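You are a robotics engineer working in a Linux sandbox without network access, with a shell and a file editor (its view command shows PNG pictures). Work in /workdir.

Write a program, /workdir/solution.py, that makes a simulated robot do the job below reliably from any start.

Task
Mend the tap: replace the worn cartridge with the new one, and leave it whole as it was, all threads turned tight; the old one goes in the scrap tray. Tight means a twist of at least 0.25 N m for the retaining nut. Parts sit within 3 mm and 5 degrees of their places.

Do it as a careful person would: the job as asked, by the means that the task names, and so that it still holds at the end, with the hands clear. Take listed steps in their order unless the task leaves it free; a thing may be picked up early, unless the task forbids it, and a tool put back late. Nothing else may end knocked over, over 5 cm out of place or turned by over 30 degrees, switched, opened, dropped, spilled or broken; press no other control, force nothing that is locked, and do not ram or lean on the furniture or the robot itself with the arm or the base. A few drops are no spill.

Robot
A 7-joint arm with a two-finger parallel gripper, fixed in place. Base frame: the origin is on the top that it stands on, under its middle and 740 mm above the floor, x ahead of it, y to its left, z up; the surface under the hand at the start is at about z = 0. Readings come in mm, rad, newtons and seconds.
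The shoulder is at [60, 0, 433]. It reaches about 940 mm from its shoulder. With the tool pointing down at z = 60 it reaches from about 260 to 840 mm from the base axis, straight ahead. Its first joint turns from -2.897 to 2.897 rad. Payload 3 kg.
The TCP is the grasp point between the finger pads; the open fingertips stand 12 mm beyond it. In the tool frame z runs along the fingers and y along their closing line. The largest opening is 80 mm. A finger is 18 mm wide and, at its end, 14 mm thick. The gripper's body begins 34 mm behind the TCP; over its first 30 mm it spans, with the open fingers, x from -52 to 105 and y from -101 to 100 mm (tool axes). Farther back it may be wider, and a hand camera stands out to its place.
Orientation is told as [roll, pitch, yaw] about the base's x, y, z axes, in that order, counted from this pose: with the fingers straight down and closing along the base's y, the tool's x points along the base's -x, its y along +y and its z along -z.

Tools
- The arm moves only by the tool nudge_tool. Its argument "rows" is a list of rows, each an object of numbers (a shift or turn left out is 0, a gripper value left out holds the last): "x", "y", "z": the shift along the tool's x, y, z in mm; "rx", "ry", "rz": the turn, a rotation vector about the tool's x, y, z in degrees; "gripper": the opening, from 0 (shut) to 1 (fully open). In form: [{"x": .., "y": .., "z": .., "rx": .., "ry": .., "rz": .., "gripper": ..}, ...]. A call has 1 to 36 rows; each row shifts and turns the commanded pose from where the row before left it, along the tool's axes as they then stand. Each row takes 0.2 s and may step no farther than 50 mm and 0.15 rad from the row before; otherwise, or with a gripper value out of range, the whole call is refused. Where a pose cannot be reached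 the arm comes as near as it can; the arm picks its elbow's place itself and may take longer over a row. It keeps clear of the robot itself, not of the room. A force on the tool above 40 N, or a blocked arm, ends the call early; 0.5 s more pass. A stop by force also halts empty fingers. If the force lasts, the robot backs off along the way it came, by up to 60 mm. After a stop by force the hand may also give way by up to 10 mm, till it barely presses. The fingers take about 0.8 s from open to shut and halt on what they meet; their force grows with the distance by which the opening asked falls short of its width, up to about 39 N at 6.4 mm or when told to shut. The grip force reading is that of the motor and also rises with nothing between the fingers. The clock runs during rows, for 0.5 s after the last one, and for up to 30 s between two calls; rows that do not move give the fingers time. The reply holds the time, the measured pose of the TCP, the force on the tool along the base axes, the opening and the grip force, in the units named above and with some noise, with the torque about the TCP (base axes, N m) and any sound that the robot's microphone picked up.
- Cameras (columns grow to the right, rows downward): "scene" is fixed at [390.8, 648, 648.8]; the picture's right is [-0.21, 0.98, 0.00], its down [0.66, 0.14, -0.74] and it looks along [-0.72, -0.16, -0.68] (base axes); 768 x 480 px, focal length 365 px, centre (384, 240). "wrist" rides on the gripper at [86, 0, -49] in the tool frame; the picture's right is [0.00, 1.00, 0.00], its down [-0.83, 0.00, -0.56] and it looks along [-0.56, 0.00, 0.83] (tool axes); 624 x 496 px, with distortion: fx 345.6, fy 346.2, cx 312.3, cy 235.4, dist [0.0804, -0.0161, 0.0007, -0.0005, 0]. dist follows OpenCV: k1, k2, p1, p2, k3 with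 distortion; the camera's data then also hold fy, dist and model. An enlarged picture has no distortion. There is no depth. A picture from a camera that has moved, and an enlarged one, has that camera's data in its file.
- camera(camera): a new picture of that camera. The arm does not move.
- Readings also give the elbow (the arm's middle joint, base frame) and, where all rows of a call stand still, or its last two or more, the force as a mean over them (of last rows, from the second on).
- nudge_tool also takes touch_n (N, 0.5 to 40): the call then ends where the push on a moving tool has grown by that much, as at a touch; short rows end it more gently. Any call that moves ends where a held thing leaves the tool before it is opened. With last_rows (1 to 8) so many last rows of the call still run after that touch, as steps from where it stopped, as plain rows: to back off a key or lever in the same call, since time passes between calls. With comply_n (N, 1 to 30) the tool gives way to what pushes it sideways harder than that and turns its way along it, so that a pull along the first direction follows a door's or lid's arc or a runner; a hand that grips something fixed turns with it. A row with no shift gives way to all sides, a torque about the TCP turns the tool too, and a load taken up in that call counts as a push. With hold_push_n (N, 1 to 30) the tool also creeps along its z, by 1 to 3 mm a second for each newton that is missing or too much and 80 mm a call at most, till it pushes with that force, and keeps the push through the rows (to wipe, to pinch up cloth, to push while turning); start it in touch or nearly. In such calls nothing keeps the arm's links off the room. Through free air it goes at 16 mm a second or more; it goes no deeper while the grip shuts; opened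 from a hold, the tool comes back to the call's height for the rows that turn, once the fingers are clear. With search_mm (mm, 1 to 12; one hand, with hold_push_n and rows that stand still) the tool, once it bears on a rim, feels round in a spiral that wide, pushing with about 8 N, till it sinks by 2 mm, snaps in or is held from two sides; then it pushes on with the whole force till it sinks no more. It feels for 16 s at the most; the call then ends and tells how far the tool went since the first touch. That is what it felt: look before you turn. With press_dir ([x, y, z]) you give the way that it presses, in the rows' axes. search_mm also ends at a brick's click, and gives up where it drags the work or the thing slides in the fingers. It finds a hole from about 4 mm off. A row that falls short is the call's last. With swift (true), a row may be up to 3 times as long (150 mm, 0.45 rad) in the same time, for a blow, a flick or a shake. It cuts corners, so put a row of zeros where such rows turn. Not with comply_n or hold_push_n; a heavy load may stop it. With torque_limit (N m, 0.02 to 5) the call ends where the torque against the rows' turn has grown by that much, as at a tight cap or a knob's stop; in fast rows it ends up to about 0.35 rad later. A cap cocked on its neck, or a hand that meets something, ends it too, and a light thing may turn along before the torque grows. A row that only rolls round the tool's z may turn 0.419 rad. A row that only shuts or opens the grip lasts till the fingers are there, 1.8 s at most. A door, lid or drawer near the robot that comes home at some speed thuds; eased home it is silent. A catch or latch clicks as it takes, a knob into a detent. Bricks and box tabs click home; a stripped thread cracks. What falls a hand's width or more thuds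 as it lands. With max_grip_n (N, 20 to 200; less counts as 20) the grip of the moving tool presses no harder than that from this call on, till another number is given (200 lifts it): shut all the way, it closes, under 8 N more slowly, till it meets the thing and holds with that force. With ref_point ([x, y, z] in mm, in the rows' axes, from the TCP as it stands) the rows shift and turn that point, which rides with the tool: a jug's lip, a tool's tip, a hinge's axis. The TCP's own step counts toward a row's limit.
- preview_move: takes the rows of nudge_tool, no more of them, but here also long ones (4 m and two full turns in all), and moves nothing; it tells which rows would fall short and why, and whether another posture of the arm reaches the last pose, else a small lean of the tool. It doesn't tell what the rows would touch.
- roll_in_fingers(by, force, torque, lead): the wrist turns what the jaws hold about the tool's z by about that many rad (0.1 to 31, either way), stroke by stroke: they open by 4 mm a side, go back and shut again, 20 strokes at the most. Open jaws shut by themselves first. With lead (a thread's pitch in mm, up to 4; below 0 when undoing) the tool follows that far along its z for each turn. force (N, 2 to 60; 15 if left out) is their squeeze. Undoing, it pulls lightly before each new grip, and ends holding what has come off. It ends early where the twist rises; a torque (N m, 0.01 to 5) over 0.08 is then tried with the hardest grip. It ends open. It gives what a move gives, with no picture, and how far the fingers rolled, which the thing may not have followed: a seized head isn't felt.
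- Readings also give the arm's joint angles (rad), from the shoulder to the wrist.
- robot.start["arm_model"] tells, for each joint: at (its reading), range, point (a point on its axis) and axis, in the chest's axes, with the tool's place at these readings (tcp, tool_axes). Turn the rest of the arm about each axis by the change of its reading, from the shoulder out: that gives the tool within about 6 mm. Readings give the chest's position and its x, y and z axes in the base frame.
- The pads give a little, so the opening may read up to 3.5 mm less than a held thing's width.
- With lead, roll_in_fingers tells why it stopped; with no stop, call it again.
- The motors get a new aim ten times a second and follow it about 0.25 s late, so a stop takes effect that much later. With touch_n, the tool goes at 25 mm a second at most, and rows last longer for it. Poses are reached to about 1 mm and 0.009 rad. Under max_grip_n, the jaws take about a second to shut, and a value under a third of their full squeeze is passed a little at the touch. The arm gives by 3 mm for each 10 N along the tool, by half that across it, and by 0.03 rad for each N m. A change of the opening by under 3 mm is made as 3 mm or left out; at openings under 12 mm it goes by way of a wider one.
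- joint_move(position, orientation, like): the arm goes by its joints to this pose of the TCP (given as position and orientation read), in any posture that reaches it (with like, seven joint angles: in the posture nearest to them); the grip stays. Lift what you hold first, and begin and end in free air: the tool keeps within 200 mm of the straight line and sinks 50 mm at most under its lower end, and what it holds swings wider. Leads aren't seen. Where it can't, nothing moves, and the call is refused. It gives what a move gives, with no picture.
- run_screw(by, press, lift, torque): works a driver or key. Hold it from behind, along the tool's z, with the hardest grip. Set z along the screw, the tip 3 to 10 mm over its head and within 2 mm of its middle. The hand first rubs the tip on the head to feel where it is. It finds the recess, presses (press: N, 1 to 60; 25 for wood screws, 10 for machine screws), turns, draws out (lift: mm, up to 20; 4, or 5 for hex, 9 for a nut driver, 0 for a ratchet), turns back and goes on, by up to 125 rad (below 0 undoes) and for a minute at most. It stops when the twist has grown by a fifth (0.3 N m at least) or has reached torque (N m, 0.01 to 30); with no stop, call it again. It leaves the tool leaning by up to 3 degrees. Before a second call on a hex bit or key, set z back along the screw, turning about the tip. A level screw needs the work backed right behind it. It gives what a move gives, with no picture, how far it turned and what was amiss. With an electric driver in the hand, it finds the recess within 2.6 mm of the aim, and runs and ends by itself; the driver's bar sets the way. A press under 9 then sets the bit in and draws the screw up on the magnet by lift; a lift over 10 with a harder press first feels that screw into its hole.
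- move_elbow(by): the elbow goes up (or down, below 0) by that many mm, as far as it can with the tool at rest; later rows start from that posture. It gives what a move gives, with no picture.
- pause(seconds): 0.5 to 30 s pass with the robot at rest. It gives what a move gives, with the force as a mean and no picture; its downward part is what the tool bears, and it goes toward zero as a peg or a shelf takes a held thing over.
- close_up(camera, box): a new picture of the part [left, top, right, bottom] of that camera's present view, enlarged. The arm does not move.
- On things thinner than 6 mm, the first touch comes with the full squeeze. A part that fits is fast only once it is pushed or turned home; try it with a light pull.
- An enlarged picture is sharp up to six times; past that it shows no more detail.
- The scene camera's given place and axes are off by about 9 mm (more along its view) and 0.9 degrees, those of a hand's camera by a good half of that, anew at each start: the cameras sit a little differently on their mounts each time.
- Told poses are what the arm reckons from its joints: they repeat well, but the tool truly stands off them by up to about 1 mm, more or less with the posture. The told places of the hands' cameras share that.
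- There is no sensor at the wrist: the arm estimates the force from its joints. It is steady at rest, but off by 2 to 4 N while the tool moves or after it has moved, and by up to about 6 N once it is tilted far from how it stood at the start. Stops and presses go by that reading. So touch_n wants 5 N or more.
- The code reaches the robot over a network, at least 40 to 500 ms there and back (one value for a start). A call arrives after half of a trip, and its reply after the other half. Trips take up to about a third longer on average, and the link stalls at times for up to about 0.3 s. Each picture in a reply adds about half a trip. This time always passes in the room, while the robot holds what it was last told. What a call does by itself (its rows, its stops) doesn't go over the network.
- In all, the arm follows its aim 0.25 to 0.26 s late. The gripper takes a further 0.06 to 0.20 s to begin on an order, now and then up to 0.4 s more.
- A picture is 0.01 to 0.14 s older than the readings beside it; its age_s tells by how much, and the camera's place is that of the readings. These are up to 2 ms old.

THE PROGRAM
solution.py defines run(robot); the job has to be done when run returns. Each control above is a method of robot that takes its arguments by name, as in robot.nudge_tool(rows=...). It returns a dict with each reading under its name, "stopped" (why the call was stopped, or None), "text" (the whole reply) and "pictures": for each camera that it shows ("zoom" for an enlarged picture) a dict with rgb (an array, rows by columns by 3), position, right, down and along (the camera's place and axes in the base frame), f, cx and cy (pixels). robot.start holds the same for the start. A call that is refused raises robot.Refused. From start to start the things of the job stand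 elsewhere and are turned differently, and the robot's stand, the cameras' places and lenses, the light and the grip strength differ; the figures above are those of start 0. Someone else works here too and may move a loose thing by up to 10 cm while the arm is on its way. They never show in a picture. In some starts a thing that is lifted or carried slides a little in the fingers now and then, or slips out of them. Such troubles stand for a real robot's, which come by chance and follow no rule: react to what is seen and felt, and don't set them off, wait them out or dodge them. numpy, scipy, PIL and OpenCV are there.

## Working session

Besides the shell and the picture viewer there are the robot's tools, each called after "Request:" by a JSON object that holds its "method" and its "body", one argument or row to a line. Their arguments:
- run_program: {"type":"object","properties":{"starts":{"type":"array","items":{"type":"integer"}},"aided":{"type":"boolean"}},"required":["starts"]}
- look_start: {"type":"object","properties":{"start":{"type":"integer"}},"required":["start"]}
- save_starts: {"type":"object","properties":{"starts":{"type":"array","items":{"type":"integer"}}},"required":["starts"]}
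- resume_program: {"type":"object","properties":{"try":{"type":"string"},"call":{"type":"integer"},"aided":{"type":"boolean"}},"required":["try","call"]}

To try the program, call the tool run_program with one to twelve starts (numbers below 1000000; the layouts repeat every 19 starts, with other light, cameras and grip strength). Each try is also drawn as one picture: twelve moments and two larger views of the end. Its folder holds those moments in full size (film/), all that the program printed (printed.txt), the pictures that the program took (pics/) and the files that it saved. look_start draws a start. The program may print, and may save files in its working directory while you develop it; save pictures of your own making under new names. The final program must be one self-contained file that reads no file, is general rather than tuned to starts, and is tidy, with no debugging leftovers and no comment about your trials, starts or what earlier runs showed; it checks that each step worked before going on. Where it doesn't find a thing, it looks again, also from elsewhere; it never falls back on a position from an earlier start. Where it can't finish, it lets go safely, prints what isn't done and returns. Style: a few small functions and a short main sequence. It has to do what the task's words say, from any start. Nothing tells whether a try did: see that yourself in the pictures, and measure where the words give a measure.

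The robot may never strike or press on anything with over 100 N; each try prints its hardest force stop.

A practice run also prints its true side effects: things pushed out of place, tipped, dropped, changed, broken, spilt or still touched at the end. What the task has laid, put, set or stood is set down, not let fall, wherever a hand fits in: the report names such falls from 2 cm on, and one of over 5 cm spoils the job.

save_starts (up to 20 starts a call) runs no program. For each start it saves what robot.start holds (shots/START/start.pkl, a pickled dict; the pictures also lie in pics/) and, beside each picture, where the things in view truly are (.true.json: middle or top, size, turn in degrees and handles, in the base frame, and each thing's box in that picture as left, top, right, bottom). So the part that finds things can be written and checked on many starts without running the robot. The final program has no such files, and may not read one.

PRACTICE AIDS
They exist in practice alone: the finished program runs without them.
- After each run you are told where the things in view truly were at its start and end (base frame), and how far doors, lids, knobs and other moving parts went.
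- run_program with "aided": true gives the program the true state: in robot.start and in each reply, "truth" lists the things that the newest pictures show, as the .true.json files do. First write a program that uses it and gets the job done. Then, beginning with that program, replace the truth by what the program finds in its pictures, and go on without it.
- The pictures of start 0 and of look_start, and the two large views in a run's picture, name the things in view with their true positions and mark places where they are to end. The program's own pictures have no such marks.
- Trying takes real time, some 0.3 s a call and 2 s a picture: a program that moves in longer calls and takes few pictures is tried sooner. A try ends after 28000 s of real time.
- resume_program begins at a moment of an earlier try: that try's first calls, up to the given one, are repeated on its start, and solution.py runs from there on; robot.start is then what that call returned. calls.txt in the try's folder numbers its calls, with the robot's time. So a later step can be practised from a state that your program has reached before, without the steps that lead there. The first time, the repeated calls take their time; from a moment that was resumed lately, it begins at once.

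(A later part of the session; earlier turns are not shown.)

```bash
cd /workdir && grep -n "" runs/024_start19/log.txt | cut -c1-220 | sed -n 1,330p | grep -v "find_dots" | head -330
```

```text
1:   0.0  > search_tap()
2:   1.1   #1 nudge_2  [167.2 415.1 376.1 -14.5   0.3  -0.1] F [0.2, -0.3, 0.4] Tz -0.03 gap 80.0 q3 0.1  
3:   1.1   #2 pic | cartridge [-4.0, 545.0, 37.0] y126 t0 z0.0 | dome [114.0, 360.0, 126.0] y90 t0 z104.0 | lever [144.0, 360.0, 167.0] y90 t0 z151.0
4:   1.1   #3 pic
6: [105.24 363.81 176.1 ]]
7:   1.1   #4 pic
9: [105.38 363.92 176.1 ]]
10:   1.1  < search_tap = [105.24 359.73 176.1 ]
11:   1.1  > calibrate([105.24 359.73 176.1 ])
12:   7.4   #5 nudge_19  [105.8 358.8 291.  128.2  -0.2  -0.1] F [1.8, 0.7, 0.5] Tz 0.13 gap 80.0 q3 -0.2  
13:   7.4   #6 pic
15: [117.7  362.19 176.1 ]]
16:   9.3   #7 nudge_3  [ 74.8 412.2 250.4 127.9  -0.1  -0.1] F [0.6, -0.3, -1.0] Tz -0.11 gap 80.0 q3 -0.2  
17:   9.3   #8 pic | tray [80.0, 736.0, 14.0] y-31 t0 z0.0
19: [118.36 361.23 176.1 ]]
20:  13.3   #9 nudge_13  [ 82.6 402.9 301.5  37.6  -0.   -0.2] F [0.2, 1.1, -0.2] Tz -0.06 gap 80.0 q3 -0.1  
21:  13.3   #10 pic
23: [111.04 359.6  176.1 ]]
24:  15.2   #11 nudge_3  [111.8 354.8 231.7  37.8   0.1  -0.1] F [0.4, 0.8, 1.0] Tz -0.08 gap 80.0 q3 -0.1  
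25:  15.2   #12 pic
27: [112.06 362.72 176.1 ]]
28:  18.0   #13 nudge_7  [112.3 357.7 206.7  82.9  -0.2   0. ] F [0.6, -0.4, 0.5] Tz 0.02 gap 80.0 q3 -0.1  
29:  18.0   #14 pic
31: [114.65 364.33 176.1 ]]
32:  21.8   #15 nudge_12  [116.  359.2 232.  173.2  -0.1   0.1] F [0.1, 0.3, -0.4] Tz -0.12 gap 80.0 q3 -0.3  
33:  21.8   #16 pic
35: [115.97 366.64 176.1 ]]
36:  24.4   #17 nudge_6  [ 79.8 409.3 301.9 218.   -0.1  -0.2] F [0.3, -0.4, 0.4] Tz 0.05 gap 80.0 q3 -0.3  
37:  24.4   #18 pic
39: [117.13 367.52 176.1 ]]
40:  26.5   #19 nudge_4  [ 78.3 332.  226.1 217.7   0.1  -0.2] F [-0.4, -0.1, 0.2] Tz -0.06 gap 80.0 q3 -0.3  
41:  26.5   #20 pic
43: [116.29 369.69 176.1 ]]
44:  28.9   #21 nudge_5  [116.4 365.3 206.1 253.1  -0.1   0.3] F [-0.4, -0.5, -0.7] Tz 0.05 gap 80.0 q3 -0.4  
45:  28.9   #22 pic
47: [111.97 366.37 176.1 ]]
48:  28.9  < calibrate = [113.22 361.1    0.     0.04  -0.     0.  ]
49:  30.7  #23 nudge_2  [116.8 364.4 236.9 252.8   0.2   0.1] F [1.8, -0.2, -0.4] Tz 0.12 gap 80.0 q3 -0.4  
50:  38.6  #24 nudge_35  [123.8 423.6 376.3  -8.4   0.    0. ] F [1.4, 0.0, -0.5] Tz -0.04 gap 80.0 q3 0.2  
51:  38.6  #25 pic
52:  42.3  #26 nudge_12  [123.7 423.7 376.3  82.1  -0.1   0.2] F [0.6, 0.5, 0.8] Tz -0.06 gap 80.0 q3 -0.0  
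53:  42.3  #27 pic
54:  46.1  #28 nudge_12  [123.8 423.9 376.4 171.5   0.2   0. ] F [1.2, -0.2, 0.1] Tz 0.0 gap 80.0 q3 -0.2  
55:  46.1  #29 pic
56:  50.1  #30 nudge_13  [123.6 423.8 376.6 262.    0.2   0.3] F [0.4, 1.2, -0.7] Tz -0.07 gap 80.0 q3 -0.4  
57:  50.1  #31 pic
58:  50.1  < patches((pic25, pic27, pic29, pic31), red) = ([ 75. 740.])
59:  50.1  < patches((pic25, pic27, pic29, pic31), blue) = ([  0. 535.])
60:  50.1  > do(lever)
61:  50.1   > take_off(lever)
62:  50.1    > hover(lever, [113.22 361.1  163.5    0.04  -0.     0.  ])
63:  52.2     #32 nudge_2  [123.7 423.8 376.5 261.8   0.2   0.3] F [0.4, 1.2, -0.7] Tz -0.07 gap 62.0 q3 -0.4  
64:  60.0     #33 nudge_35  [114.6 360.5 236.2  -0.5  -0.   -0.1] F [1.2, 0.5, -0.1] Tz 0.04 gap 62.0 q3 0.2  
65:  61.2     #34 nudge_1  [114.  360.8 202.1   0.2   0.2   0. ] F [0.2, 1.0, 0.5] Tz -0.05 gap 62.0 q3 0.2  
66:  61.2    #35 pic
67:  61.2    > grasp(lever, M[113.22 361.1  151.     0.04  -0.     0.  ], [113.22 361.1  163.5    0.04  -0.     0.  ])
68:  63.9     #36 nudge_1 {'touch_n': 10} [113.9 360.1 167.8   0.2   0.2   0. ] F [1.7, -0.6, -0.1] Tz -0.03 gap 62.0 q3 0.1  
69:  64.9     #37 nudge_1 {'touch_n': 10} [113.7 360.1 165.4   0.2   0.2   0. ] F [1.5, -0.2, 0.6] Tz -0.02 gap 62.0 q3 0.1  
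70:  67.0     #38 nudge_2  [113.6 360.2 165.   -0.   -0.    0. ] F [0.0, 0.7, 1.0] Tz -0.07 gap 44.7 q3 0.1  {'heard': 'pop'}
71:  67.0    < grasp = M[  0.23   0.   -12.32   0.04  -0.     0.  ]
72:  69.0    #39 nudge_6  [114.2 360.  178.7   0.   -0.    0. ] F [0.4, 1.2, -3.4] Tz -0.1 gap 44.7 q3 0.2  
73:  70.5    #40 nudge_3  [113.7 360.5 237.    0.   -0.    0. ] F [-0.4, 0.3, -0.3] Tz 0.0 gap 44.7 q3 0.2  
74:  70.5   < take_off = M[  0.23   0.   -12.32   0.04  -0.     0.  ]
75:  70.5   < free_spot(lever, -0.00) = ([220. 555.   0.], 148.92)
76:  70.5   > set_down(lever, M[  0.23   0.   -12.32   0.04  -0.     0.  ], [220. 555.   0.], 148.92)
77:  75.6    #41 nudge_20  [221.1 553.9 236.2 148.6   0.2   0.1] F [1.4, -0.3, -0.9] Tz -0.02 gap 44.7 q3 0.2  
78:  75.6    #42 pic | lever [195.0, 569.0, 237.0] y-121 t0 z222.0
79:  75.6    < patches((pic42), blue) = ([  0. 545.])
80:  75.6    > measure(lever, M[  0.23   0.   -12.32   0.04  -0.     0.  ])
81:  75.6     #43 pic
82:  75.6     < fit(pic43, lever, M[220.4  554.79 222.39 148.59   0.1    0.03]) = (M[220.11 555.62 221.75 146.42   0.74  -0.92], 3.04)
83:  75.6    < measure = M[  0.9   -0.55 -12.96  -2.13  -1.04   0.47]
84:  75.6    > lower([220.58 554.    12.96 148.92   0.24   0.41])
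85:  78.8     #44 nudge_5  [220.9 553.7  94.4 149.    0.1   0.6] F [1.1, 0.1, -0.5] Tz 0.01 gap 44.7 q3 0.2  
86:  82.5     #45 nudge_3 {'touch_n': 8} [221.8 552.2  23.3 149.    0.    0.6] F [0.1, 0.9, -1.1] Tz -0.1 gap 44.7 q3 0.1  
87:  85.5     #46 nudge_15 {'touch_n': 5} [222.  552.7  14.4 148.9   0.1   0.4] F [-0.2, -0.1, 1.6] Tz -0.02 gap 44.7 q3 0.1 stopped in row 11: the force on the tool changed by as much as was asked; the commanded pose no
88:  85.5    < lower = -0.16
89:  85.5    > let_go(lever)
90:  87.0     #47 nudge_2  [222.  552.7  14.4 148.9   0.1   0.4] F [0.1, 0.4, 1.3] Tz -0.02 gap 60.7 q3 0.1  
91:  89.6     #48 nudge_9  [222.  551.7 236.6 148.9   0.3   0.3] F [1.7, 1.9, -1.3] Tz -0.02 gap 60.7 q3 0.3  
92:  89.6  > do(dome)
93:  89.6   > take_off(dome)
94:  89.6    > hover(dome, [113.22 361.1  132.5  126.62  -0.    -0.  ])
95:  91.1     #49 nudge_2  [221.9 551.9 236.4 148.9   0.3   0.3] F [1.6, 1.9, -1.2] Tz -0.02 gap 73.7 q3 0.3  
96:  93.4     #50 nudge_7  [113.3 360.3 236.7 126.5   0.2   0.1] F [0.6, 1.1, 0.0] Tz -0.12 gap 73.7 q3 0.4  
97:  94.6     #51 nudge_2  [113.4 360.5 175.4 126.5  -0.   -0.2] F [0.5, -0.2, -0.6] Tz -0.09 gap 73.7 q3 0.4  
98:  94.6    #52 pic | ring [114.0, 360.0, 140.0] y90 t0 z136.0 | nut [114.0, 360.0, 122.0] y90 t0 z108.0 | lever [196.0, 568.0, 15.0] y-121 t0 z0.0 | cartridge [115.0, 360.0, 129.0] y90 t0 z92.0
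99:  94.6    > grasp(dome, M[113.22 361.1  104.     0.04  -0.     0.  ], [113.22 361.1  132.5  126.62  -0.    -0.  ])
100:  97.6     #53 nudge_2 {'touch_n': 10} [113.7 359.7 136.6 126.5  -0.    0. ] F [1.5, 0.5, 0.3] Tz 0.11 gap 73.7 q3 0.1  
101:  98.6     #54 nudge_1 {'touch_n': 10} [113.5 360.7 134.2 126.5  -0.    0. ] F [0.9, 1.2, 0.4] Tz 0.04 gap 73.7 q3 0.1  
102: 100.2     #55 nudge_2  [113.5 360.5 134.1 126.5  -0.    0. ] F [0.8, 0.9, 1.0] Tz 0.03 gap 54.9 q3 0.1  {'heard': 'pop'}
103: 100.2    < grasp = M[  -0.41    0.    -28.39 -126.47   -0.      0.  ]
104: 102.3    #56 nudge_6  [113.6 360.7 147.8 126.5  -0.    0. ] F [1.8, -0.8, 0.2] Tz -0.01 gap 54.9 q3 0.2  
105: 103.9    #57 nudge_4  [113.  360.5 236.5 126.5  -0.    0. ] F [0.5, 0.0, 0.0] Tz -0.01 gap 54.9 q3 0.4  
106: 103.9   < take_off = M[  -0.41    0.    -28.39 -126.47   -0.      0.  ]
107: 103.9   < free_spot(dome, -0.00) = ([250. 660.   0.], 88.94)
108: 103.9   > set_down(dome, M[  -0.41    0.    -28.39 -126.47   -0.      0.  ], [250. 660.   0.], 88.94)
109: 106.9    #58 nudge_10  [251.  660.  235.7  88.9   0.1  -0. ] F [1.0, 0.4, -1.1] Tz -0.08 gap 54.9 q3 0.2  
110: 106.9    #59 pic | dome [251.0, 659.0, 228.0] y52 t0 z206.0
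111: 106.9    < patches((pic59), blue) = ()
112: 106.9    > measure(dome, M[  -0.41    0.    -28.39 -126.47   -0.      0.  ])
113: 106.9     #60 pic | dome [251.0, 659.0, 229.0] y52 t0 z206.0
114: 106.9     < fit(pic60, dome, M[250.34 660.23 206.37 -37.51   0.11  -0.07]) = (M[250.53 660.73 206.42 -37.51   0.74  -0.18], 2.54)
115: 106.9    < measure = M[   0.09   -0.18  -28.35 -126.47   -0.1    -0.63]
116: 106.9    > lower([249.83 660.23  28.34  88.94  -0.63   0.01])
117: 110.0     #61 nudge_4  [249.5 660.2 111.1  88.9  -0.4  -0.1] F [1.3, 0.2, 0.8] Tz -0.08 gap 54.9 q3 0.2  
118: 113.7     #62 nudge_3 {'touch_n': 8} [250.7 659.1  39.1  88.9  -0.5  -0.1] F [1.4, 0.2, 0.4] Tz -0.06 gap 54.9 q3 0.2  
119: 116.9     #63 nudge_15 {'touch_n': 5} [251.  659.5  30.2  88.9  -0.5   0. ] F [-0.1, -0.6, 0.5] Tz 0.11 gap 54.9 q3 0.2 stopped in row 12: the force on the tool changed by as much as was asked; the commanded pose no
120: 116.9    < lower = 0.41
121: 116.9    > let_go(dome)
122: 118.5     #64 nudge_2  [250.6 659.3  30.2  88.9  -0.5   0. ] F [0.1, -0.7, 0.2] Tz 0.22 gap 71.8 q3 0.2  
123: 121.3     #65 nudge_9  [250.4 659.9 236.4  88.9  -0.5   0. ] F [0.9, 0.6, 0.6] Tz -0.01 gap 71.8 q3 0.2  
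124: 121.3  > do(limiter ring)
125: 121.3   > take_off(limiter ring)
126: 121.3    > hover(limiter ring, [113.22 361.1  149.3  126.62  -0.    -0.  ])
127: 122.9     #66 nudge_2  [250.4 660.1 236.3  88.9  -1.   -0.2] F [0.6, 0.9, -0.2] Tz -0.02 gap 50.8 q3 0.2  
128: 125.8     #67 nudge_10  [115.1 360.4 236.4 126.5   0.2   0.3] F [-0.1, 0.3, -0.4] Tz 0.09 gap 50.8 q3 0.5  
129: 127.1     #68 nudge_2  [114.  360.7 172.  126.8  -0.3   0.2] F [1.6, -0.1, -1.0] Tz -0.02 gap 50.8 q3 0.4  
130: 127.1    #69 pic | dome [250.0, 659.0, 22.0] y52 t0 z0.0
131: 127.1    > grasp(limiter ring, M[113.22 361.1  136.     0.04  -0.     0.  ], [113.22 361.1  149.3  126.62  -0.    -0.  ])
132: 129.2     #70 nudge_1 {'touch_n': 10} [114.4 360.7 154.8 126.9  -0.2   0.1] F [1.1, 0.0, -0.3] Tz 0.09 gap 50.8 q3 0.3  
133: 130.2     #71 nudge_1 {'touch_n': 10} [113.8 360.3 150.6 126.9  -0.4   0.1] F [0.6, 0.3, 0.1] Tz 0.22 gap 50.8 q3 0.3  
134: 131.8     #72 nudge_2  [114.1 360.4 150.8 126.5  -0.2   0.1] F [0.4, 0.2, -0.8] Tz 0.25 gap 31.7 q3 0.3  
135: 131.8    < grasp = M[   0.12    0.    -13.51 -126.47   -0.17   -0.11]
136: 133.9    #73 nudge_6  [114.3 360.2 164.3 126.5  -0.3   0.2] F [-0.2, -1.2, -2.1] Tz -0.11 gap 31.7 q3 0.4  
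137: 135.3    #74 nudge_3  [113.6 360.  236.2 126.5   0.   -0.3] F [0.6, -0.2, -1.5] Tz -0.02 gap 31.7 q3 0.6  
138: 135.3   < take_off = M[   0.12    0.    -13.51 -126.47   -0.17   -0.11]
139: 135.3   < free_spot(limiter ring, 0.11) = ([295. 255.   0.], 122.34)
140: 135.3   > set_down(limiter ring, M[   0.12    0.    -13.51 -126.47   -0.17   -0.11], [295. 255.   0.], 122.34)
141: 136.6    #75 move_e0 {'by': 150} [113.6 360.1 236.3 126.5   0.   -0.3] F [0.9, 0.1, -1.2] Tz -0.01 gap 31.7 q3 0.6  {'out of reach, approached ': 'row 1'}
142: 138.8    #76 nudge_7  [295.6 253.8 235.7 122.5  -0.3   0.2] F [-0.3, 1.1, 1.0] Tz 0.08 gap 31.7 q3 0.2  
143: 138.8    #77 pic | ring [295.0, 254.0, 226.0] y86 t0 z221.0
144: 138.8    < patches((pic77), blue) = ()
145: 138.8    > measure(limiter ring, M[   0.12    0.    -13.51 -126.47   -0.17   -0.11])
146: 138.8     #78 pic
147: 138.8     < fit(pic78, limiter ring, M[294.51 255.05 220.58  -3.95  -0.15   0.08]) = (M[294.67 254.98 221.52  -3.95   0.2    0.19], 3.82)
148: 138.8    < measure = M[  -0.03   -0.1   -12.57 -126.47   -0.27   -0.47]
149: 138.8    > lower([294.85 255.06  12.57 122.34  -0.4   -0.25])
150: 142.4     #79 nudge_5  [295.4 254.3  93.6 122.4  -0.4  -0.3] F [0.8, 0.1, -0.4] Tz 0.05 gap 31.7 q3 -0.1  
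151: 146.1     #80 nudge_3 {'touch_n': 8} [295.5 254.9  22.7 122.4  -0.4  -0.3] F [-0.1, 0.9, -0.1] Tz -0.13 gap 31.7 q3 -0.1  
152: 148.9     #81 nudge_15 {'touch_n': 5} [296.2 255.1  14.2 122.4  -0.4  -0.3] F [0.2, -0.1, 1.3] Tz 0.1 gap 31.7 q3 -0.1 stopped in row 10: the force on the tool changed by as much as was asked; the commanded pose now
153: 148.9    < lower = -0.01
154: 148.9    > let_go(limiter ring)
155: 150.3     #82 nudge_2  [296.2 255.1  14.2 122.4  -0.4  -0.3] F [0.0, -0.3, 0.6] Tz 0.1 gap 48.8 q3 -0.1  
156: 152.9     #83 nudge_9  [295.5 254.4 236.5 122.4  -0.3  -0.2] F [1.9, 0.3, 0.4] Tz 0.02 gap 48.8 q3 0.3  
157: 152.9  > do(retaining nut)
158: 152.9   > take_off(retaining nut)
159: 152.9    > hover(retaining nut, [113.22 361.1  133.5   36.62  -0.     0.  ])
160: 154.4     #84 nudge_2  [295.6 254.5 236.3 122.4  -0.4  -0.3] F [1.9, 0.0, 0.3] Tz 0.02 gap 67.7 q3 0.3  
161: 157.6     #85 nudge_12  [113.7 359.  237.3  36.4   0.2  -0.1] F [-0.8, -1.5, -0.2] Tz 0.09 gap 67.7 q3 0.9  
162: 159.1     #86 nudge_3  [113.8 359.6 163.6  36.7   0.1  -0.1] F [1.9, 0.9, -0.3] Tz 0.01 gap 67.7 q3 0.7  
163: 159.1    #87 pic
164: 159.1    > grasp(retaining nut, M[113.22 361.1  108.     0.04  -0.     0.  ], [113.22 361.1  133.5   36.62  -0.     0.  ])
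165: 161.4     #88 nudge_1 {'touch_n': 10} [114.3 360.3 138.4  36.6   0.2   0. ] F [0.8, 0.4, -1.1] Tz 0.03 gap 67.7 q3 0.5  
166: 162.4     #89 nudge_1 {'touch_n': 10} [114.2 360.  135.3  36.7   0.2  -0. ] F [0.7, 0.3, -1.0] Tz 0.09 gap 67.7 q3 0.4  
167: 164.1     #90 nudge_2  [114.  360.4 135.5  36.6   0.3  -0. ] F [-0.2, 3.4, -0.8] Tz -0.05 gap 48.8 q3 0.4  
168: 164.1    < grasp = M[ -0.29   0.   -25.85 -36.57  -0.23   0.23]
169: 164.1    > unscrew()
170: 166.7     #91 nudge_9  [114.  360.7 136.4 216.9  -0.1   0.1] F [-1.4, 4.3, 2.9] Tz -0.02 gap 48.8 q3 0.9  
171: 166.7     > new_bite([113.24 361.22 134.4   36.63   0.14  -0.02])
172: 168.3      #92 nudge_2  [114.4 359.6 135.5 216.4  -0.1   0.2] F [0.5, 0.9, 0.4] Tz 0.02 gap 61.8 q3 0.9  
173: 171.0      #93 nudge_9  [114.5 360.  135.5  36.3  -0.    0.2] F [0.4, 0.9, -0.8] Tz 0.09 gap 61.8 q3 0.4  
174: 172.0      #94 nudge_1  [114.5 360.  135.4  36.6  -0.    0.3] F [0.2, 0.4, -0.7] Tz 0.06 gap 61.8 q3 0.4  
175: 173.6      #95 nudge_2  [113.9 360.5 135.4  36.7   0.   -0.2] F [0.0, 1.0, 0.2] Tz 0.16 gap 48.6 q3 0.4  
176: 176.3     #96 nudge_9  [113.9 360.7 136.7 217.1   0.3  -0.1] F [0.4, 2.4, 3.7] Tz -0.03 gap 48.6 q3 0.9  
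177: 176.3     > new_bite([113.24 361.22 135.15  36.63   0.14  -0.02])
178: 177.9      #97 nudge_2  [114.5 359.8 135.3 216.6   0.4  -0.1] F [1.9, 1.2, -0.3] Tz 0.05 gap 61.6 q3 0.9  
179: 180.5      #98 nudge_9  [114.3 360.2 135.9  36.    0.1  -0.1] F [1.0, 1.5, -0.3] Tz -0.04 gap 61.6 q3 0.5  
180: 181.6      #99 nudge_1  [113.7 360.  136.9  36.5   0.1  -0.1] F [0.7, 1.1, -0.9] Tz -0.12 gap 61.6 q3 0.5  
181: 183.5      #100 nudge_2  [113.5 360.2 136.9  36.9   0.1  -0.1] F [0.6, 0.6, -0.9] Tz 0.06 gap 48.6 q3 0.5  
182: 186.3     #101 nudge_9  [114.1 360.9 137.9 217.    0.1  -0.2] F [2.2, -0.5, 2.3] Tz -0.07 gap 48.5 q3 0.9  
183: 186.3     > new_bite([113.24 361.22 135.9   36.63   0.14  -0.02])
184: 188.1      #102 nudge_2  [114.1 360.9 137.9 217.1   0.2  -0.1] F [0.6, 0.2, -1.2] Tz -0.12 gap 61.5 q3 0.9  
185: 190.8      #103 nudge_9  [113.9 360.5 137.1  36.1   0.1   0.1] F [0.8, 0.2, 0.4] Tz -0.02 gap 61.5 q3 0.5  
186: 191.8      #104 nudge_1  [114.2 359.7 137.   36.6   0.2   0.1] F [0.4, -0.1, -0.2] Tz -0.01 gap 61.5 q3 0.5  
187: 193.9      #105 nudge_2  [113.6 360.2 137.   36.7   0.3   0.1] F [-0.9, 3.3, 0.4] Tz 0.04 gap 48.5 q3 0.5  
188: 196.7     #106 nudge_9  [114.2 361.1 137.9 216.9   0.1  -0.2] F [1.2, 5.5, 2.4] Tz -0.23 gap 48.5 q3 0.9  
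189: 196.7     > new_bite([113.24 361.22 136.65  36.63   0.14  -0.02])
190: 198.6      #107 nudge_2  [114.2 361.1 137.9 217.1   0.1  -0.2] F [0.5, 1.6, -0.6] Tz -0.2 gap 61.5 q3 0.9  
191: 201.2      #108 nudge_9  [114.1 360.5 137.3  36.1   0.3   0.1] F [0.6, -0.3, -0.8] Tz -0.02 gap 61.5 q3 0.5  
192: 202.2      #109 nudge_1  [113.6 359.  137.1  36.6   0.3   0. ] F [1.0, -0.6, -1.6] Tz 0.08 gap 61.5 q3 0.5  
193: 203.8      #110 nudge_2  [113.  359.8 137.5  36.9   0.1   0.1] F [-3.0, 2.1, -1.3] Tz 0.13 gap 48.5 q3 0.5  
194: 206.5     #111 nudge_9  [114.9 361.2 138.4 216.9   0.1  -0.1] F [2.8, 7.4, 0.6] Tz 0.0 gap 48.5 q3 0.9  
195: 206.5     > new_bite([113.24 361.22 137.4   36.63   0.14  -0.02])
196: 208.3      #112 nudge_2  [114.9 361.3 138.3 217.2   0.1  -0.2] F [0.3, 0.6, -0.7] Tz -0.09 gap 61.5 q3 0.9  
197: 211.0      #113 nudge_9  [113.1 359.7 138.1  36.    0.3   0.1] F [0.5, -1.2, -1.2] Tz -0.05 gap 61.5 q3 0.5  
198: 212.0      #114 nudge_1  [113.8 358.6 138.8  36.4   0.2   0.2] F [1.5, -1.1, -1.6] Tz 0.08 gap 61.5 q3 0.5  
199: 213.6      #115 nudge_2  [113.  359.5 139.   36.6  -0.1   0.1] F [-4.0, 2.0, 0.0] Tz 0.0 gap 48.5 q3 0.5  
200: 216.3     #116 nudge_9  [114.9 361.4 139.9 216.8   0.2  -0.1] F [4.8, 6.6, 1.4] Tz -0.06 gap 48.5 q3 0.9  
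201: 216.3     > new_bite([113.24 361.22 138.15  36.63   0.14  -0.02])
202: 218.1      #117 nudge_2  [114.9 361.4 139.9 217.    0.3  -0.2] F [1.6, -1.1, -1.2] Tz -0.07 gap 61.5 q3 0.9  
203: 220.8      #118 nudge_9  [113.8 359.  139.   36.2   0.2   0.1] F [-0.3, 1.5, -0.2] Tz 0.02 gap 61.5 q3 0.5  
204: 221.8      #119 nudge_1  [114.2 359.2 138.9  36.5   0.1   0.2] F [0.1, 1.0, -0.1] Tz -0.07 gap 61.5 q3 0.5  
205: 223.2      #120 nudge_2  [113.8 360.2 139.1  36.6   0.    0.2] F [0.5, 3.4, -0.6] Tz 0.04 gap 48.5 q3 0.5  
206: 225.9     #121 nudge_9  [114.2 360.9 140.2 216.4   0.2  -0.2] F [2.1, 4.2, 2.8] Tz -0.02 gap 48.5 q3 0.9  
207: 225.9     > new_bite([113.24 361.22 138.9   36.63   0.14  -0.02])
208: 227.7      #122 nudge_2  [114.1 360.9 140.1 216.4   0.   -0.3] F [0.8, -0.1, -0.3] Tz -0.05 gap 61.5 q3 0.9  
209: 230.4      #123 nudge_9  [114.3 359.4 139.5  36.5  -0.3   0. ] F [0.6, 0.1, 0.0] Tz 0.08 gap 61.5 q3 0.5  
210: 231.4      #124 nudge_1  [114.3 359.2 139.4  36.9   0.2   0.2] F [0.0, 0.9, -0.2] Tz -0.02 gap 61.5 q3 0.5  
211: 233.0      #125 nudge_2  [113.2 360.2 140.1  36.7   0.3   0.2] F [-0.3, 4.9, -0.4] Tz 0.02 gap 48.5 q3 0.5  
212: 235.7     #126 nudge_9  [114.4 361.  140.7 216.9  -0.1  -0.1] F [1.4, 2.9, 4.4] Tz -0.11 gap 48.5 q3 0.9  
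213: 237.1     #127 nudge_9 {'touch_n': 8} [114.4 361.  140.7 216.9  -0.   -0.2] F [2.0, 4.6, 1.1] Tz -0.09 gap 48.5 q3 0.9 stopped in row 3: the force on the tool changed by as much as was asked; the commanded pose now 
214: 238.2     #128 nudge_1  [114.4 361.  140.7 216.5   0.1  -0.1] F [2.6, 10.6, 0.9] Tz -0.14 gap 48.5 q3 0.9  
215: 238.2     > new_bite([113.24 361.22 139.65  36.63   0.14  -0.02])
216: 240.1      #129 nudge_2  [114.4 361.  140.7 216.6   0.2  -0. ] F [0.1, -0.3, 0.7] Tz -0.17 gap 61.5 q3 0.9  
217: 242.7      #130 nudge_9  [113.9 358.7 140.9  36.1   0.4   0.1] F [0.7, 1.4, -1.1] Tz -0.09 gap 61.5 q3 0.5  
218: 243.7      #131 nudge_1  [113.5 358.7 140.7  36.7   0.4   0.1] F [-0.5, 0.6, -1.2] Tz -0.1 gap 61.5 q3 0.5  
219: 245.9      #132 nudge_2  [112.9 359.6 140.9  36.8   0.4   0.1] F [-1.0, 2.5, -1.0] Tz -0.23 gap 48.5 q3 0.5  
220: 248.5     #133 nudge_9  [115.1 360.7 141.7 217.1   0.7   0.2] F [3.4, 8.8, 0.2] Tz -0.05 gap 48.5 q3 1.0  
221: 251.2     #134 nudge_9 {'touch_n': 8} [113.9 359.4 148.8 217.1   0.5   0.4] F [3.5, 3.1, -2.1] Tz -0.01 gap 48.5 q3 1.0  
222: 252.8    #135 nudge_4  [113.4 358.6 236.8 216.8   0.4   0.5] F [0.1, -0.7, -1.3] Tz 0.03 gap 48.5 q3 1.8  
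223: 252.8   < take_off = M[ -0.29   0.   -25.85 -36.57  -0.23   0.23]
224: 252.8   < free_spot(retaining nut, -0.23) = ([130. 525.   0.], 217.41)
225: 252.8   > set_down(retaining nut, M[ -0.29   0.   -25.85 -36.57  -0.23   0.23], [130. 525.   0.], 217.41)
226: 256.5    #136 nudge_13  [129.9 473.5 301.2 126.8  -0.2  -0.2] F [-1.1, -0.1, -2.1] Tz 0.14 gap 48.5 q3 1.7  
227: 260.1    #137 joint_0 {'position': [129.4309037242404, 474.9519445249543, 300.0], 'like': [1.425639391742078, 0.0, 0.0, 2.447, 0.0, 0.705, -0.7853981633974483], 'orientation': [0, 0, 2.2110375551395265]} [129.7 474.
228: 263.6    #138 nudge_13  [129.8 525.  236.6 217.4  -0.1   0.4] F [0.6, 0.6, -1.3] Tz 0.07 gap 48.5 q3 0.7  
229: 263.6    #139 pic | nut [129.0, 524.0, 223.0] y-87 t0 z209.0
230: 263.6    < patches((pic139), blue) = ([  0. 545.])
231: 263.6    > measure(retaining nut, M[ -0.29   0.   -25.85 -36.57  -0.23   0.23])
232: 263.6     #140 pic
233: 263.6     < fit(pic140, retaining nut, M[ 129.41  525.98  209.24 -179.26    0.19    0.36]) = (M[ 128.12  525.23  209.99 -179.26    0.18    0.25], 4.45)
234: 263.6    < measure = M[  1.18  -0.19 -25.11 -36.57  -0.16   0.31]
235: 263.6    > lower([131.16 525.65  25.1  217.41  -0.19   0.24])
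236: 266.6     #141 nudge_4  [131.4 525.9 106.2 217.3  -0.1   0.4] F [0.0, -0.6, -1.1] Tz 0.04 gap 48.5 q3 0.4  
237: 270.3     #142 nudge_3 {'touch_n': 8} [131.6 525.7  35.2 217.7  -0.1  -0.1] F [0.0, 0.1, -0.6] Tz 0.09 gap 48.5 q3 0.3  
238: 273.3     #143 nudge_15 {'touch_n': 5} [131.5 525.2  27.1 217.7  -0.2   0. ] F [0.2, 0.3, -0.1] Tz 0.09 gap 48.5 q3 0.3 stopped in row 11: the force on the tool changed by as much as was asked; the commanded pose no
239: 273.3    < lower = 0.40
240: 273.3    > let_go(retaining nut)
241: 274.8     #144 nudge_2  [131.6 525.2  27.  217.7  -0.2   0. ] F [0.3, 0.5, -0.6] Tz 0.09 gap 65.5 q3 0.3  
242: 277.4     #145 nudge_9  [132.1 525.2 236.6 217.8  -0.2   0. ] F [-0.9, -0.7, -1.4] Tz 0.04 gap 65.5 q3 0.7  
243: 277.4  > do(worn cartridge)
244: 277.4   > take_off(worn cartridge)
245: 277.4    > hover(worn cartridge, [113.22 361.1  132.3  126.62  -0.    -0.  ])
246: 278.8     #146 nudge_2  [132.1 525.4 236.4 217.3  -0.2   0. ] F [-1.6, -0.6, -1.3] Tz -0.07 gap 52.5 q3 0.7  
247: 280.4     #147 move_e0 {'by': 150} [132.1 525.5 237.  217.3  -0.1   0.2] F [-0.4, -0.4, -0.5] Tz 0.0 gap 52.5 q3 0.3  {'out of reach, approached ': 'row 1'}
248: 283.8     #148 nudge_13  [114.2 361.2 237.5 126.3   0.    0.3] F [0.9, 1.1, -2.1] Tz 0.09 gap 52.5 q3 0.3  
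249: 285.0     #149 nudge_2  [113.8 360.5 192.1 126.6  -0.1   0.3] F [0.7, 0.8, -0.8] Tz 0.02 gap 52.5 q3 0.3  
250: 285.0    #150 pic | nut [131.0, 524.0, 14.0] y-86 t0 z0.0
251: 285.0    > grasp(worn cartridge, M[113.22 361.1   92.     0.04  -0.     0.  ], [113.22 361.1  132.3  126.62  -0.    -0.  ])
252: 288.6     #151 nudge_2 {'touch_n': 10} [113.7 360.  137.  126.6  -0.1  -0.2] F [-0.7, 0.7, -0.3] Tz -0.03 gap 52.5 q3 0.1  
253: 289.6     #152 nudge_1 {'touch_n': 10} [113.8 361.  134.9 126.6   0.   -0.3] F [-0.7, 1.0, 0.3] Tz 0.04 gap 52.5 q3 0.1  
254: 291.2     #153 nudge_2  [113.6 361.  134.7 126.6  -0.   -0.2] F [-0.6, 0.9, 0.8] Tz 0.02 gap 33.7 q3 0.1  
255: 291.2    < grasp = M[  -0.58    0.    -41.14 -126.59    0.11   -0.11]
256: 293.3    #154 nudge_6  [113.9 360.9 148.4 126.6  -0.   -0.2] F [0.6, 1.1, -0.8] Tz -0.12 gap 33.7 q3 0.2  
257: 294.9    #155 nudge_4  [113.5 360.  236.4 126.6  -0.   -0.2] F [0.3, 0.8, -0.4] Tz -0.02 gap 33.7 q3 0.4  
258: 294.9   < take_off = M[  -0.58    0.    -41.14 -126.59    0.11   -0.11]
259: 298.1   #156 nudge_12  [ 75.  738.7 282.2  89.1   0.2   0.4] F [1.7, 0.5, -0.5] Tz -0.04 gap 33.7 q3 0.3  
260: 298.1   #157 pic | cartridge [76.0, 737.0, 276.0] y53 t0 z239.0
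261: 298.1   < patches((pic157), red) = ([ 80. 740.])
262: 298.1   < best_yaw(worn cartridge, [ 80. 740.   4.]) = 135.00
263: 298.1   > set_down(worn cartridge, M[  -0.58    0.    -41.14 -126.59    0.11   -0.11], [ 80. 740.   4.], 135.00)
264: 301.0    #158 nudge_7  [ 80.1 740.4 237.1 134.7  -0.2  -0. ] F [1.4, 0.6, -0.1] Tz -0.07 gap 33.7 q3 0.4  
265: 301.0    #159 pic | cartridge [82.0, 740.0, 231.0] y98 t0 z194.0
266: 301.0    < patches((pic159), blue) = ()
267: 301.0    > measure(worn cartridge, M[  -0.58    0.    -41.14 -126.59    0.11   -0.11])
268: 301.0     #160 pic
269: 301.0     < fit(pic160, worn cartridge, M[ 79.96 740.51 193.75   8.57  -0.33   0.01]) = (M[ 79.84 740.78 193.92   7.78  -0.34  -0.14], 2.96)
270: 301.0    < measure = M[  -0.31   -0.1   -40.97 -127.38    0.01   -0.  ]
271: 301.0    > lower([ 79.71 740.15  44.97 135.    -0.    -0.  ])
272: 304.1     #161 nudge_4  [ 80.  740.  126.2 135.1   0.2   0. ] F [0.3, 1.3, -1.1] Tz -0.01 gap 33.7 q3 0.3  
273: 307.8     #162 nudge_3 {'touch_n': 8} [ 80.3 738.9  55.9 135.1   0.2   0. ] F [0.8, -0.1, 0.2] Tz 0.03 gap 33.7 q3 0.3  
274: 311.1     #163 nudge_15 {'touch_n': 5} [ 80.5 739.9  46.9 135.1  -0.    0. ] F [-0.2, 1.6, 0.2] Tz 0.01 gap 33.7 q3 0.3 stopped in row 12: the force on the tool changed by as much as was asked; the commanded pose no
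275: 311.1    < lower = -0.21
276: 311.1    > let_go(worn cartridge)
277: 312.7     #164 nudge_2  [ 80.6 739.1  46.7 135.1  -0.    0. ] F [-0.6, 1.5, -0.9] Tz 0.05 gap 50.7 q3 0.3  
278: 315.2     #165 nudge_8  [ 80.9 738.8 236.8 135.1  -0.    0. ] F [-0.2, 0.6, -0.7] Tz -0.11 gap 50.7 q3 0.4  
279: 315.2  > do(new cartridge)
280: 315.2   > pick_up(new cartridge)
281: 315.2    > locate(new cartridge)
282: 315.2     > watch([  0. 545.   0.   0.   0.   0.], 0)
283: 317.7      #166 nudge_8  [  4.9 503.5 237.2  96.1   0.   -0.2] F [1.0, 0.3, -0.4] Tz -0.02 gap 50.7 q3 0.4  
284: 317.7     #167 pic | cartridge [83.0, 739.0, 41.0] y99 t0 z4.0
285: 317.7     < patches((pic167), blue) = ([ -5. 535.])
286: 317.7     > sight_standing(new cartridge, [ -5. 535.   0.   0.   0.   0.])
287: 317.7      #168 pic
288: 317.7      #169 pic
289: 317.7      < fit(pic169, new cartridge, M[ -7. 545.   0.   0.  -0.   0.]) = (M[ -6.19 545.42   0.     0.    -0.     0.  ], 3.81)
290: 317.7     < sight_standing = [ -6.19 545.42   0.     0.    -0.     0.  ]
291: 317.7    < locate = [ -6.19 545.42   0.     0.    -0.     0.  ]
292: 317.7    > find_rib([ -6.19 545.42   0.     0.    -0.     0.  ])
293: 317.7     > watch([ -6.19 545.42   0.     0.    -0.     0.  ], 0)
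294: 321.3      #170 nudge_1  [ -0.8 505.9 237.2  96.7  -0.2  -0.3] F [0.4, 0.1, -0.8] Tz 0.02 gap 50.7 q3 0.4  
295: 321.3     #171 pic
296: 321.3     < fit(pic171, new cartridge, M[ -6.19 545.42   0.     0.    -0.     0.  ]) = (M[ -6.17 545.41   0.     0.    -0.     0.  ], 3.71)
297: 321.3     > watch([ -6.19 545.42   0.     0.    -0.     0.  ], 140)
298: 327.1      #172 nudge_19  [ 15.6 578.1 236.9 237.2  -0.2   0.2] F [0.8, -1.3, -0.5] Tz -0.04 gap 50.7 q3 0.7  
299: 327.1     #173 pic
300: 327.1     < fit(pic173, new cartridge, M[ -6.17 545.41   0.     0.    -0.     0.  ]) = (M[ -6.52 544.8    0.     0.    -0.     0.  ], 3.56)
301: 327.1    < find_rib = [ -6.52 544.8    0.    36.    -0.     0.  ]
302: 327.1    < best_yaw(new cartridge, [ -6.52 544.8    0.    36.    -0.     0.  ]) = 195.00
303: 327.1    > lift(new cartridge, [ -6.52 544.8    0.    36.    -0.     0.  ], 40.30, 195.00)
304: 327.1     > hover(new cartridge, [ -6.52 544.8   40.3  195.     0.    -0.  ])
305: 329.6      #174 nudge_2  [ 16.1 577.8 236.9 236.9  -0.2   0.2] F [0.9, -0.4, -0.4] Tz -0.05 gap 53.7 q3 0.7  
306: 331.3      #175 move_e0 {'by': 150} [ 16.  577.7 236.7 236.9  -0.2   0.3] F [0.8, 1.4, 0.7] Tz -0.12 gap 53.7 q3 0.2  {'out of reach, approached ': 'row 1'}
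307: 333.4      #176 nudge_6  [ -6.  544.  236.9 194.9   0.4   0.2] F [-0.4, 1.6, 1.2] Tz 0.05 gap 53.7 q3 0.1  
308: 335.0      #177 nudge_4  [ -6.  543.9 100.9 195.1   0.2   0.2] F [0.3, 0.8, 0.3] Tz -0.08 gap 53.7 q3 0.1  
309: 335.0     #178 pic
310: 335.0     < fit(pic178, new cartridge, M[ -6.52 544.8    0.    36.    -0.     0.  ]) = (M[ -5.92 545.13   0.    34.97  -0.     0.  ], 3.68)
311: 335.0     > grasp(new cartridge, M[ -5.92 545.13   0.    34.97  -0.     0.  ], [ -5.92 545.13  40.3  195.     0.    -0.  ])
312: 338.9      #179 nudge_2 {'touch_n': 10} [ -5.5 543.8  45.2 195.1  -0.2   0.1] F [-0.6, -0.9, -0.1] Tz -0.06 gap 53.7 q3 0.0  
313: 339.9      #180 nudge_1 {'touch_n': 10} [ -5.5 543.5  41.6 195.1  -0.2   0.1] F [-0.6, -0.6, -0.7] Tz -0.02 gap 53.7 q3 0.0  
314: 341.4      #181 nudge_2  [ -5.3 543.6  41.8 195.1  -0.1  -0.3] F [-0.7, -0.3, 1.0] Tz 0.02 gap 33.9 q3 0.0  
315: 341.4     < grasp = M[   0.19    0.    -40.11 -160.13   -0.23   -0.29]
316: 343.8     #182 nudge_8  [ -6.2 543.8 237.8 195.1  -0.1  -0.3] F [0.8, 0.6, -1.3] Tz -0.02 gap 33.9 q3 0.1  
317: 343.8     > measure(new cartridge, M[   0.19    0.    -40.11 -160.13   -0.23   -0.29])
318: 343.8      #183 pic | cartridge [-4.0, 545.0, 233.0] y126 t0 z195.0
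319: 343.8      < fit(pic183, new cartridge, M[ -6.71 544.82 195.61  35.04  -0.    -0.1 ]) = (M[ -6.14 545.38 195.49  35.81   0.21  -0.28], 3.06)
320: 343.8     < measure = M[  -0.51   -0.39  -40.23 -159.36   -0.39   -0.06]
321: 343.8    < lift = M[  -0.51   -0.39  -40.23 -159.36   -0.39   -0.06]
322: 343.8   < pick_up = M[  -0.51   -0.39  -40.23 -159.36   -0.39   -0.06]
323: 343.8   > insert(new cartridge, M[  -0.51   -0.39  -40.23 -159.36   -0.39   -0.06])
324: 346.9    #184 nudge_7  [112.4 359.4 235.7 159.4   0.1  -0.2] F [-1.7, 0.5, -1.8] Tz 0.06 gap 33.9 q3 0.0  
325: 346.9    > measure(new cartridge, M[  -0.51   -0.39  -40.23 -159.36   -0.39   -0.06])
326: 346.9     #185 pic | cartridge [115.0, 359.0, 231.0] y90 t1 z194.0
327: 346.9     < fit(pic185, new cartridge, M[112.42 360.86 194.07   0.1    0.38  -0.3 ]) = (M[112.37 360.86 194.14  -0.49   0.44  -0.19], 3.28)
328: 346.9    < measure = M[  -0.47   -0.38  -40.16 -159.95   -0.4    -0.18]
329: 348.8    #186 nudge_1  [112.2 360.1 216.9 160.    0.1  -0.1] F [0.4, -0.2, -0.3] Tz 0.03 gap 33.9 q3 0.0  
330: 351.5    #187 nudge_2 {'touch_n': 8} [112.7 360.3 171.  160.    0.1  -0.1] F [-0.1, -1.4, -1.4] Tz 0.09 gap 33.9 q3 0.0  
```

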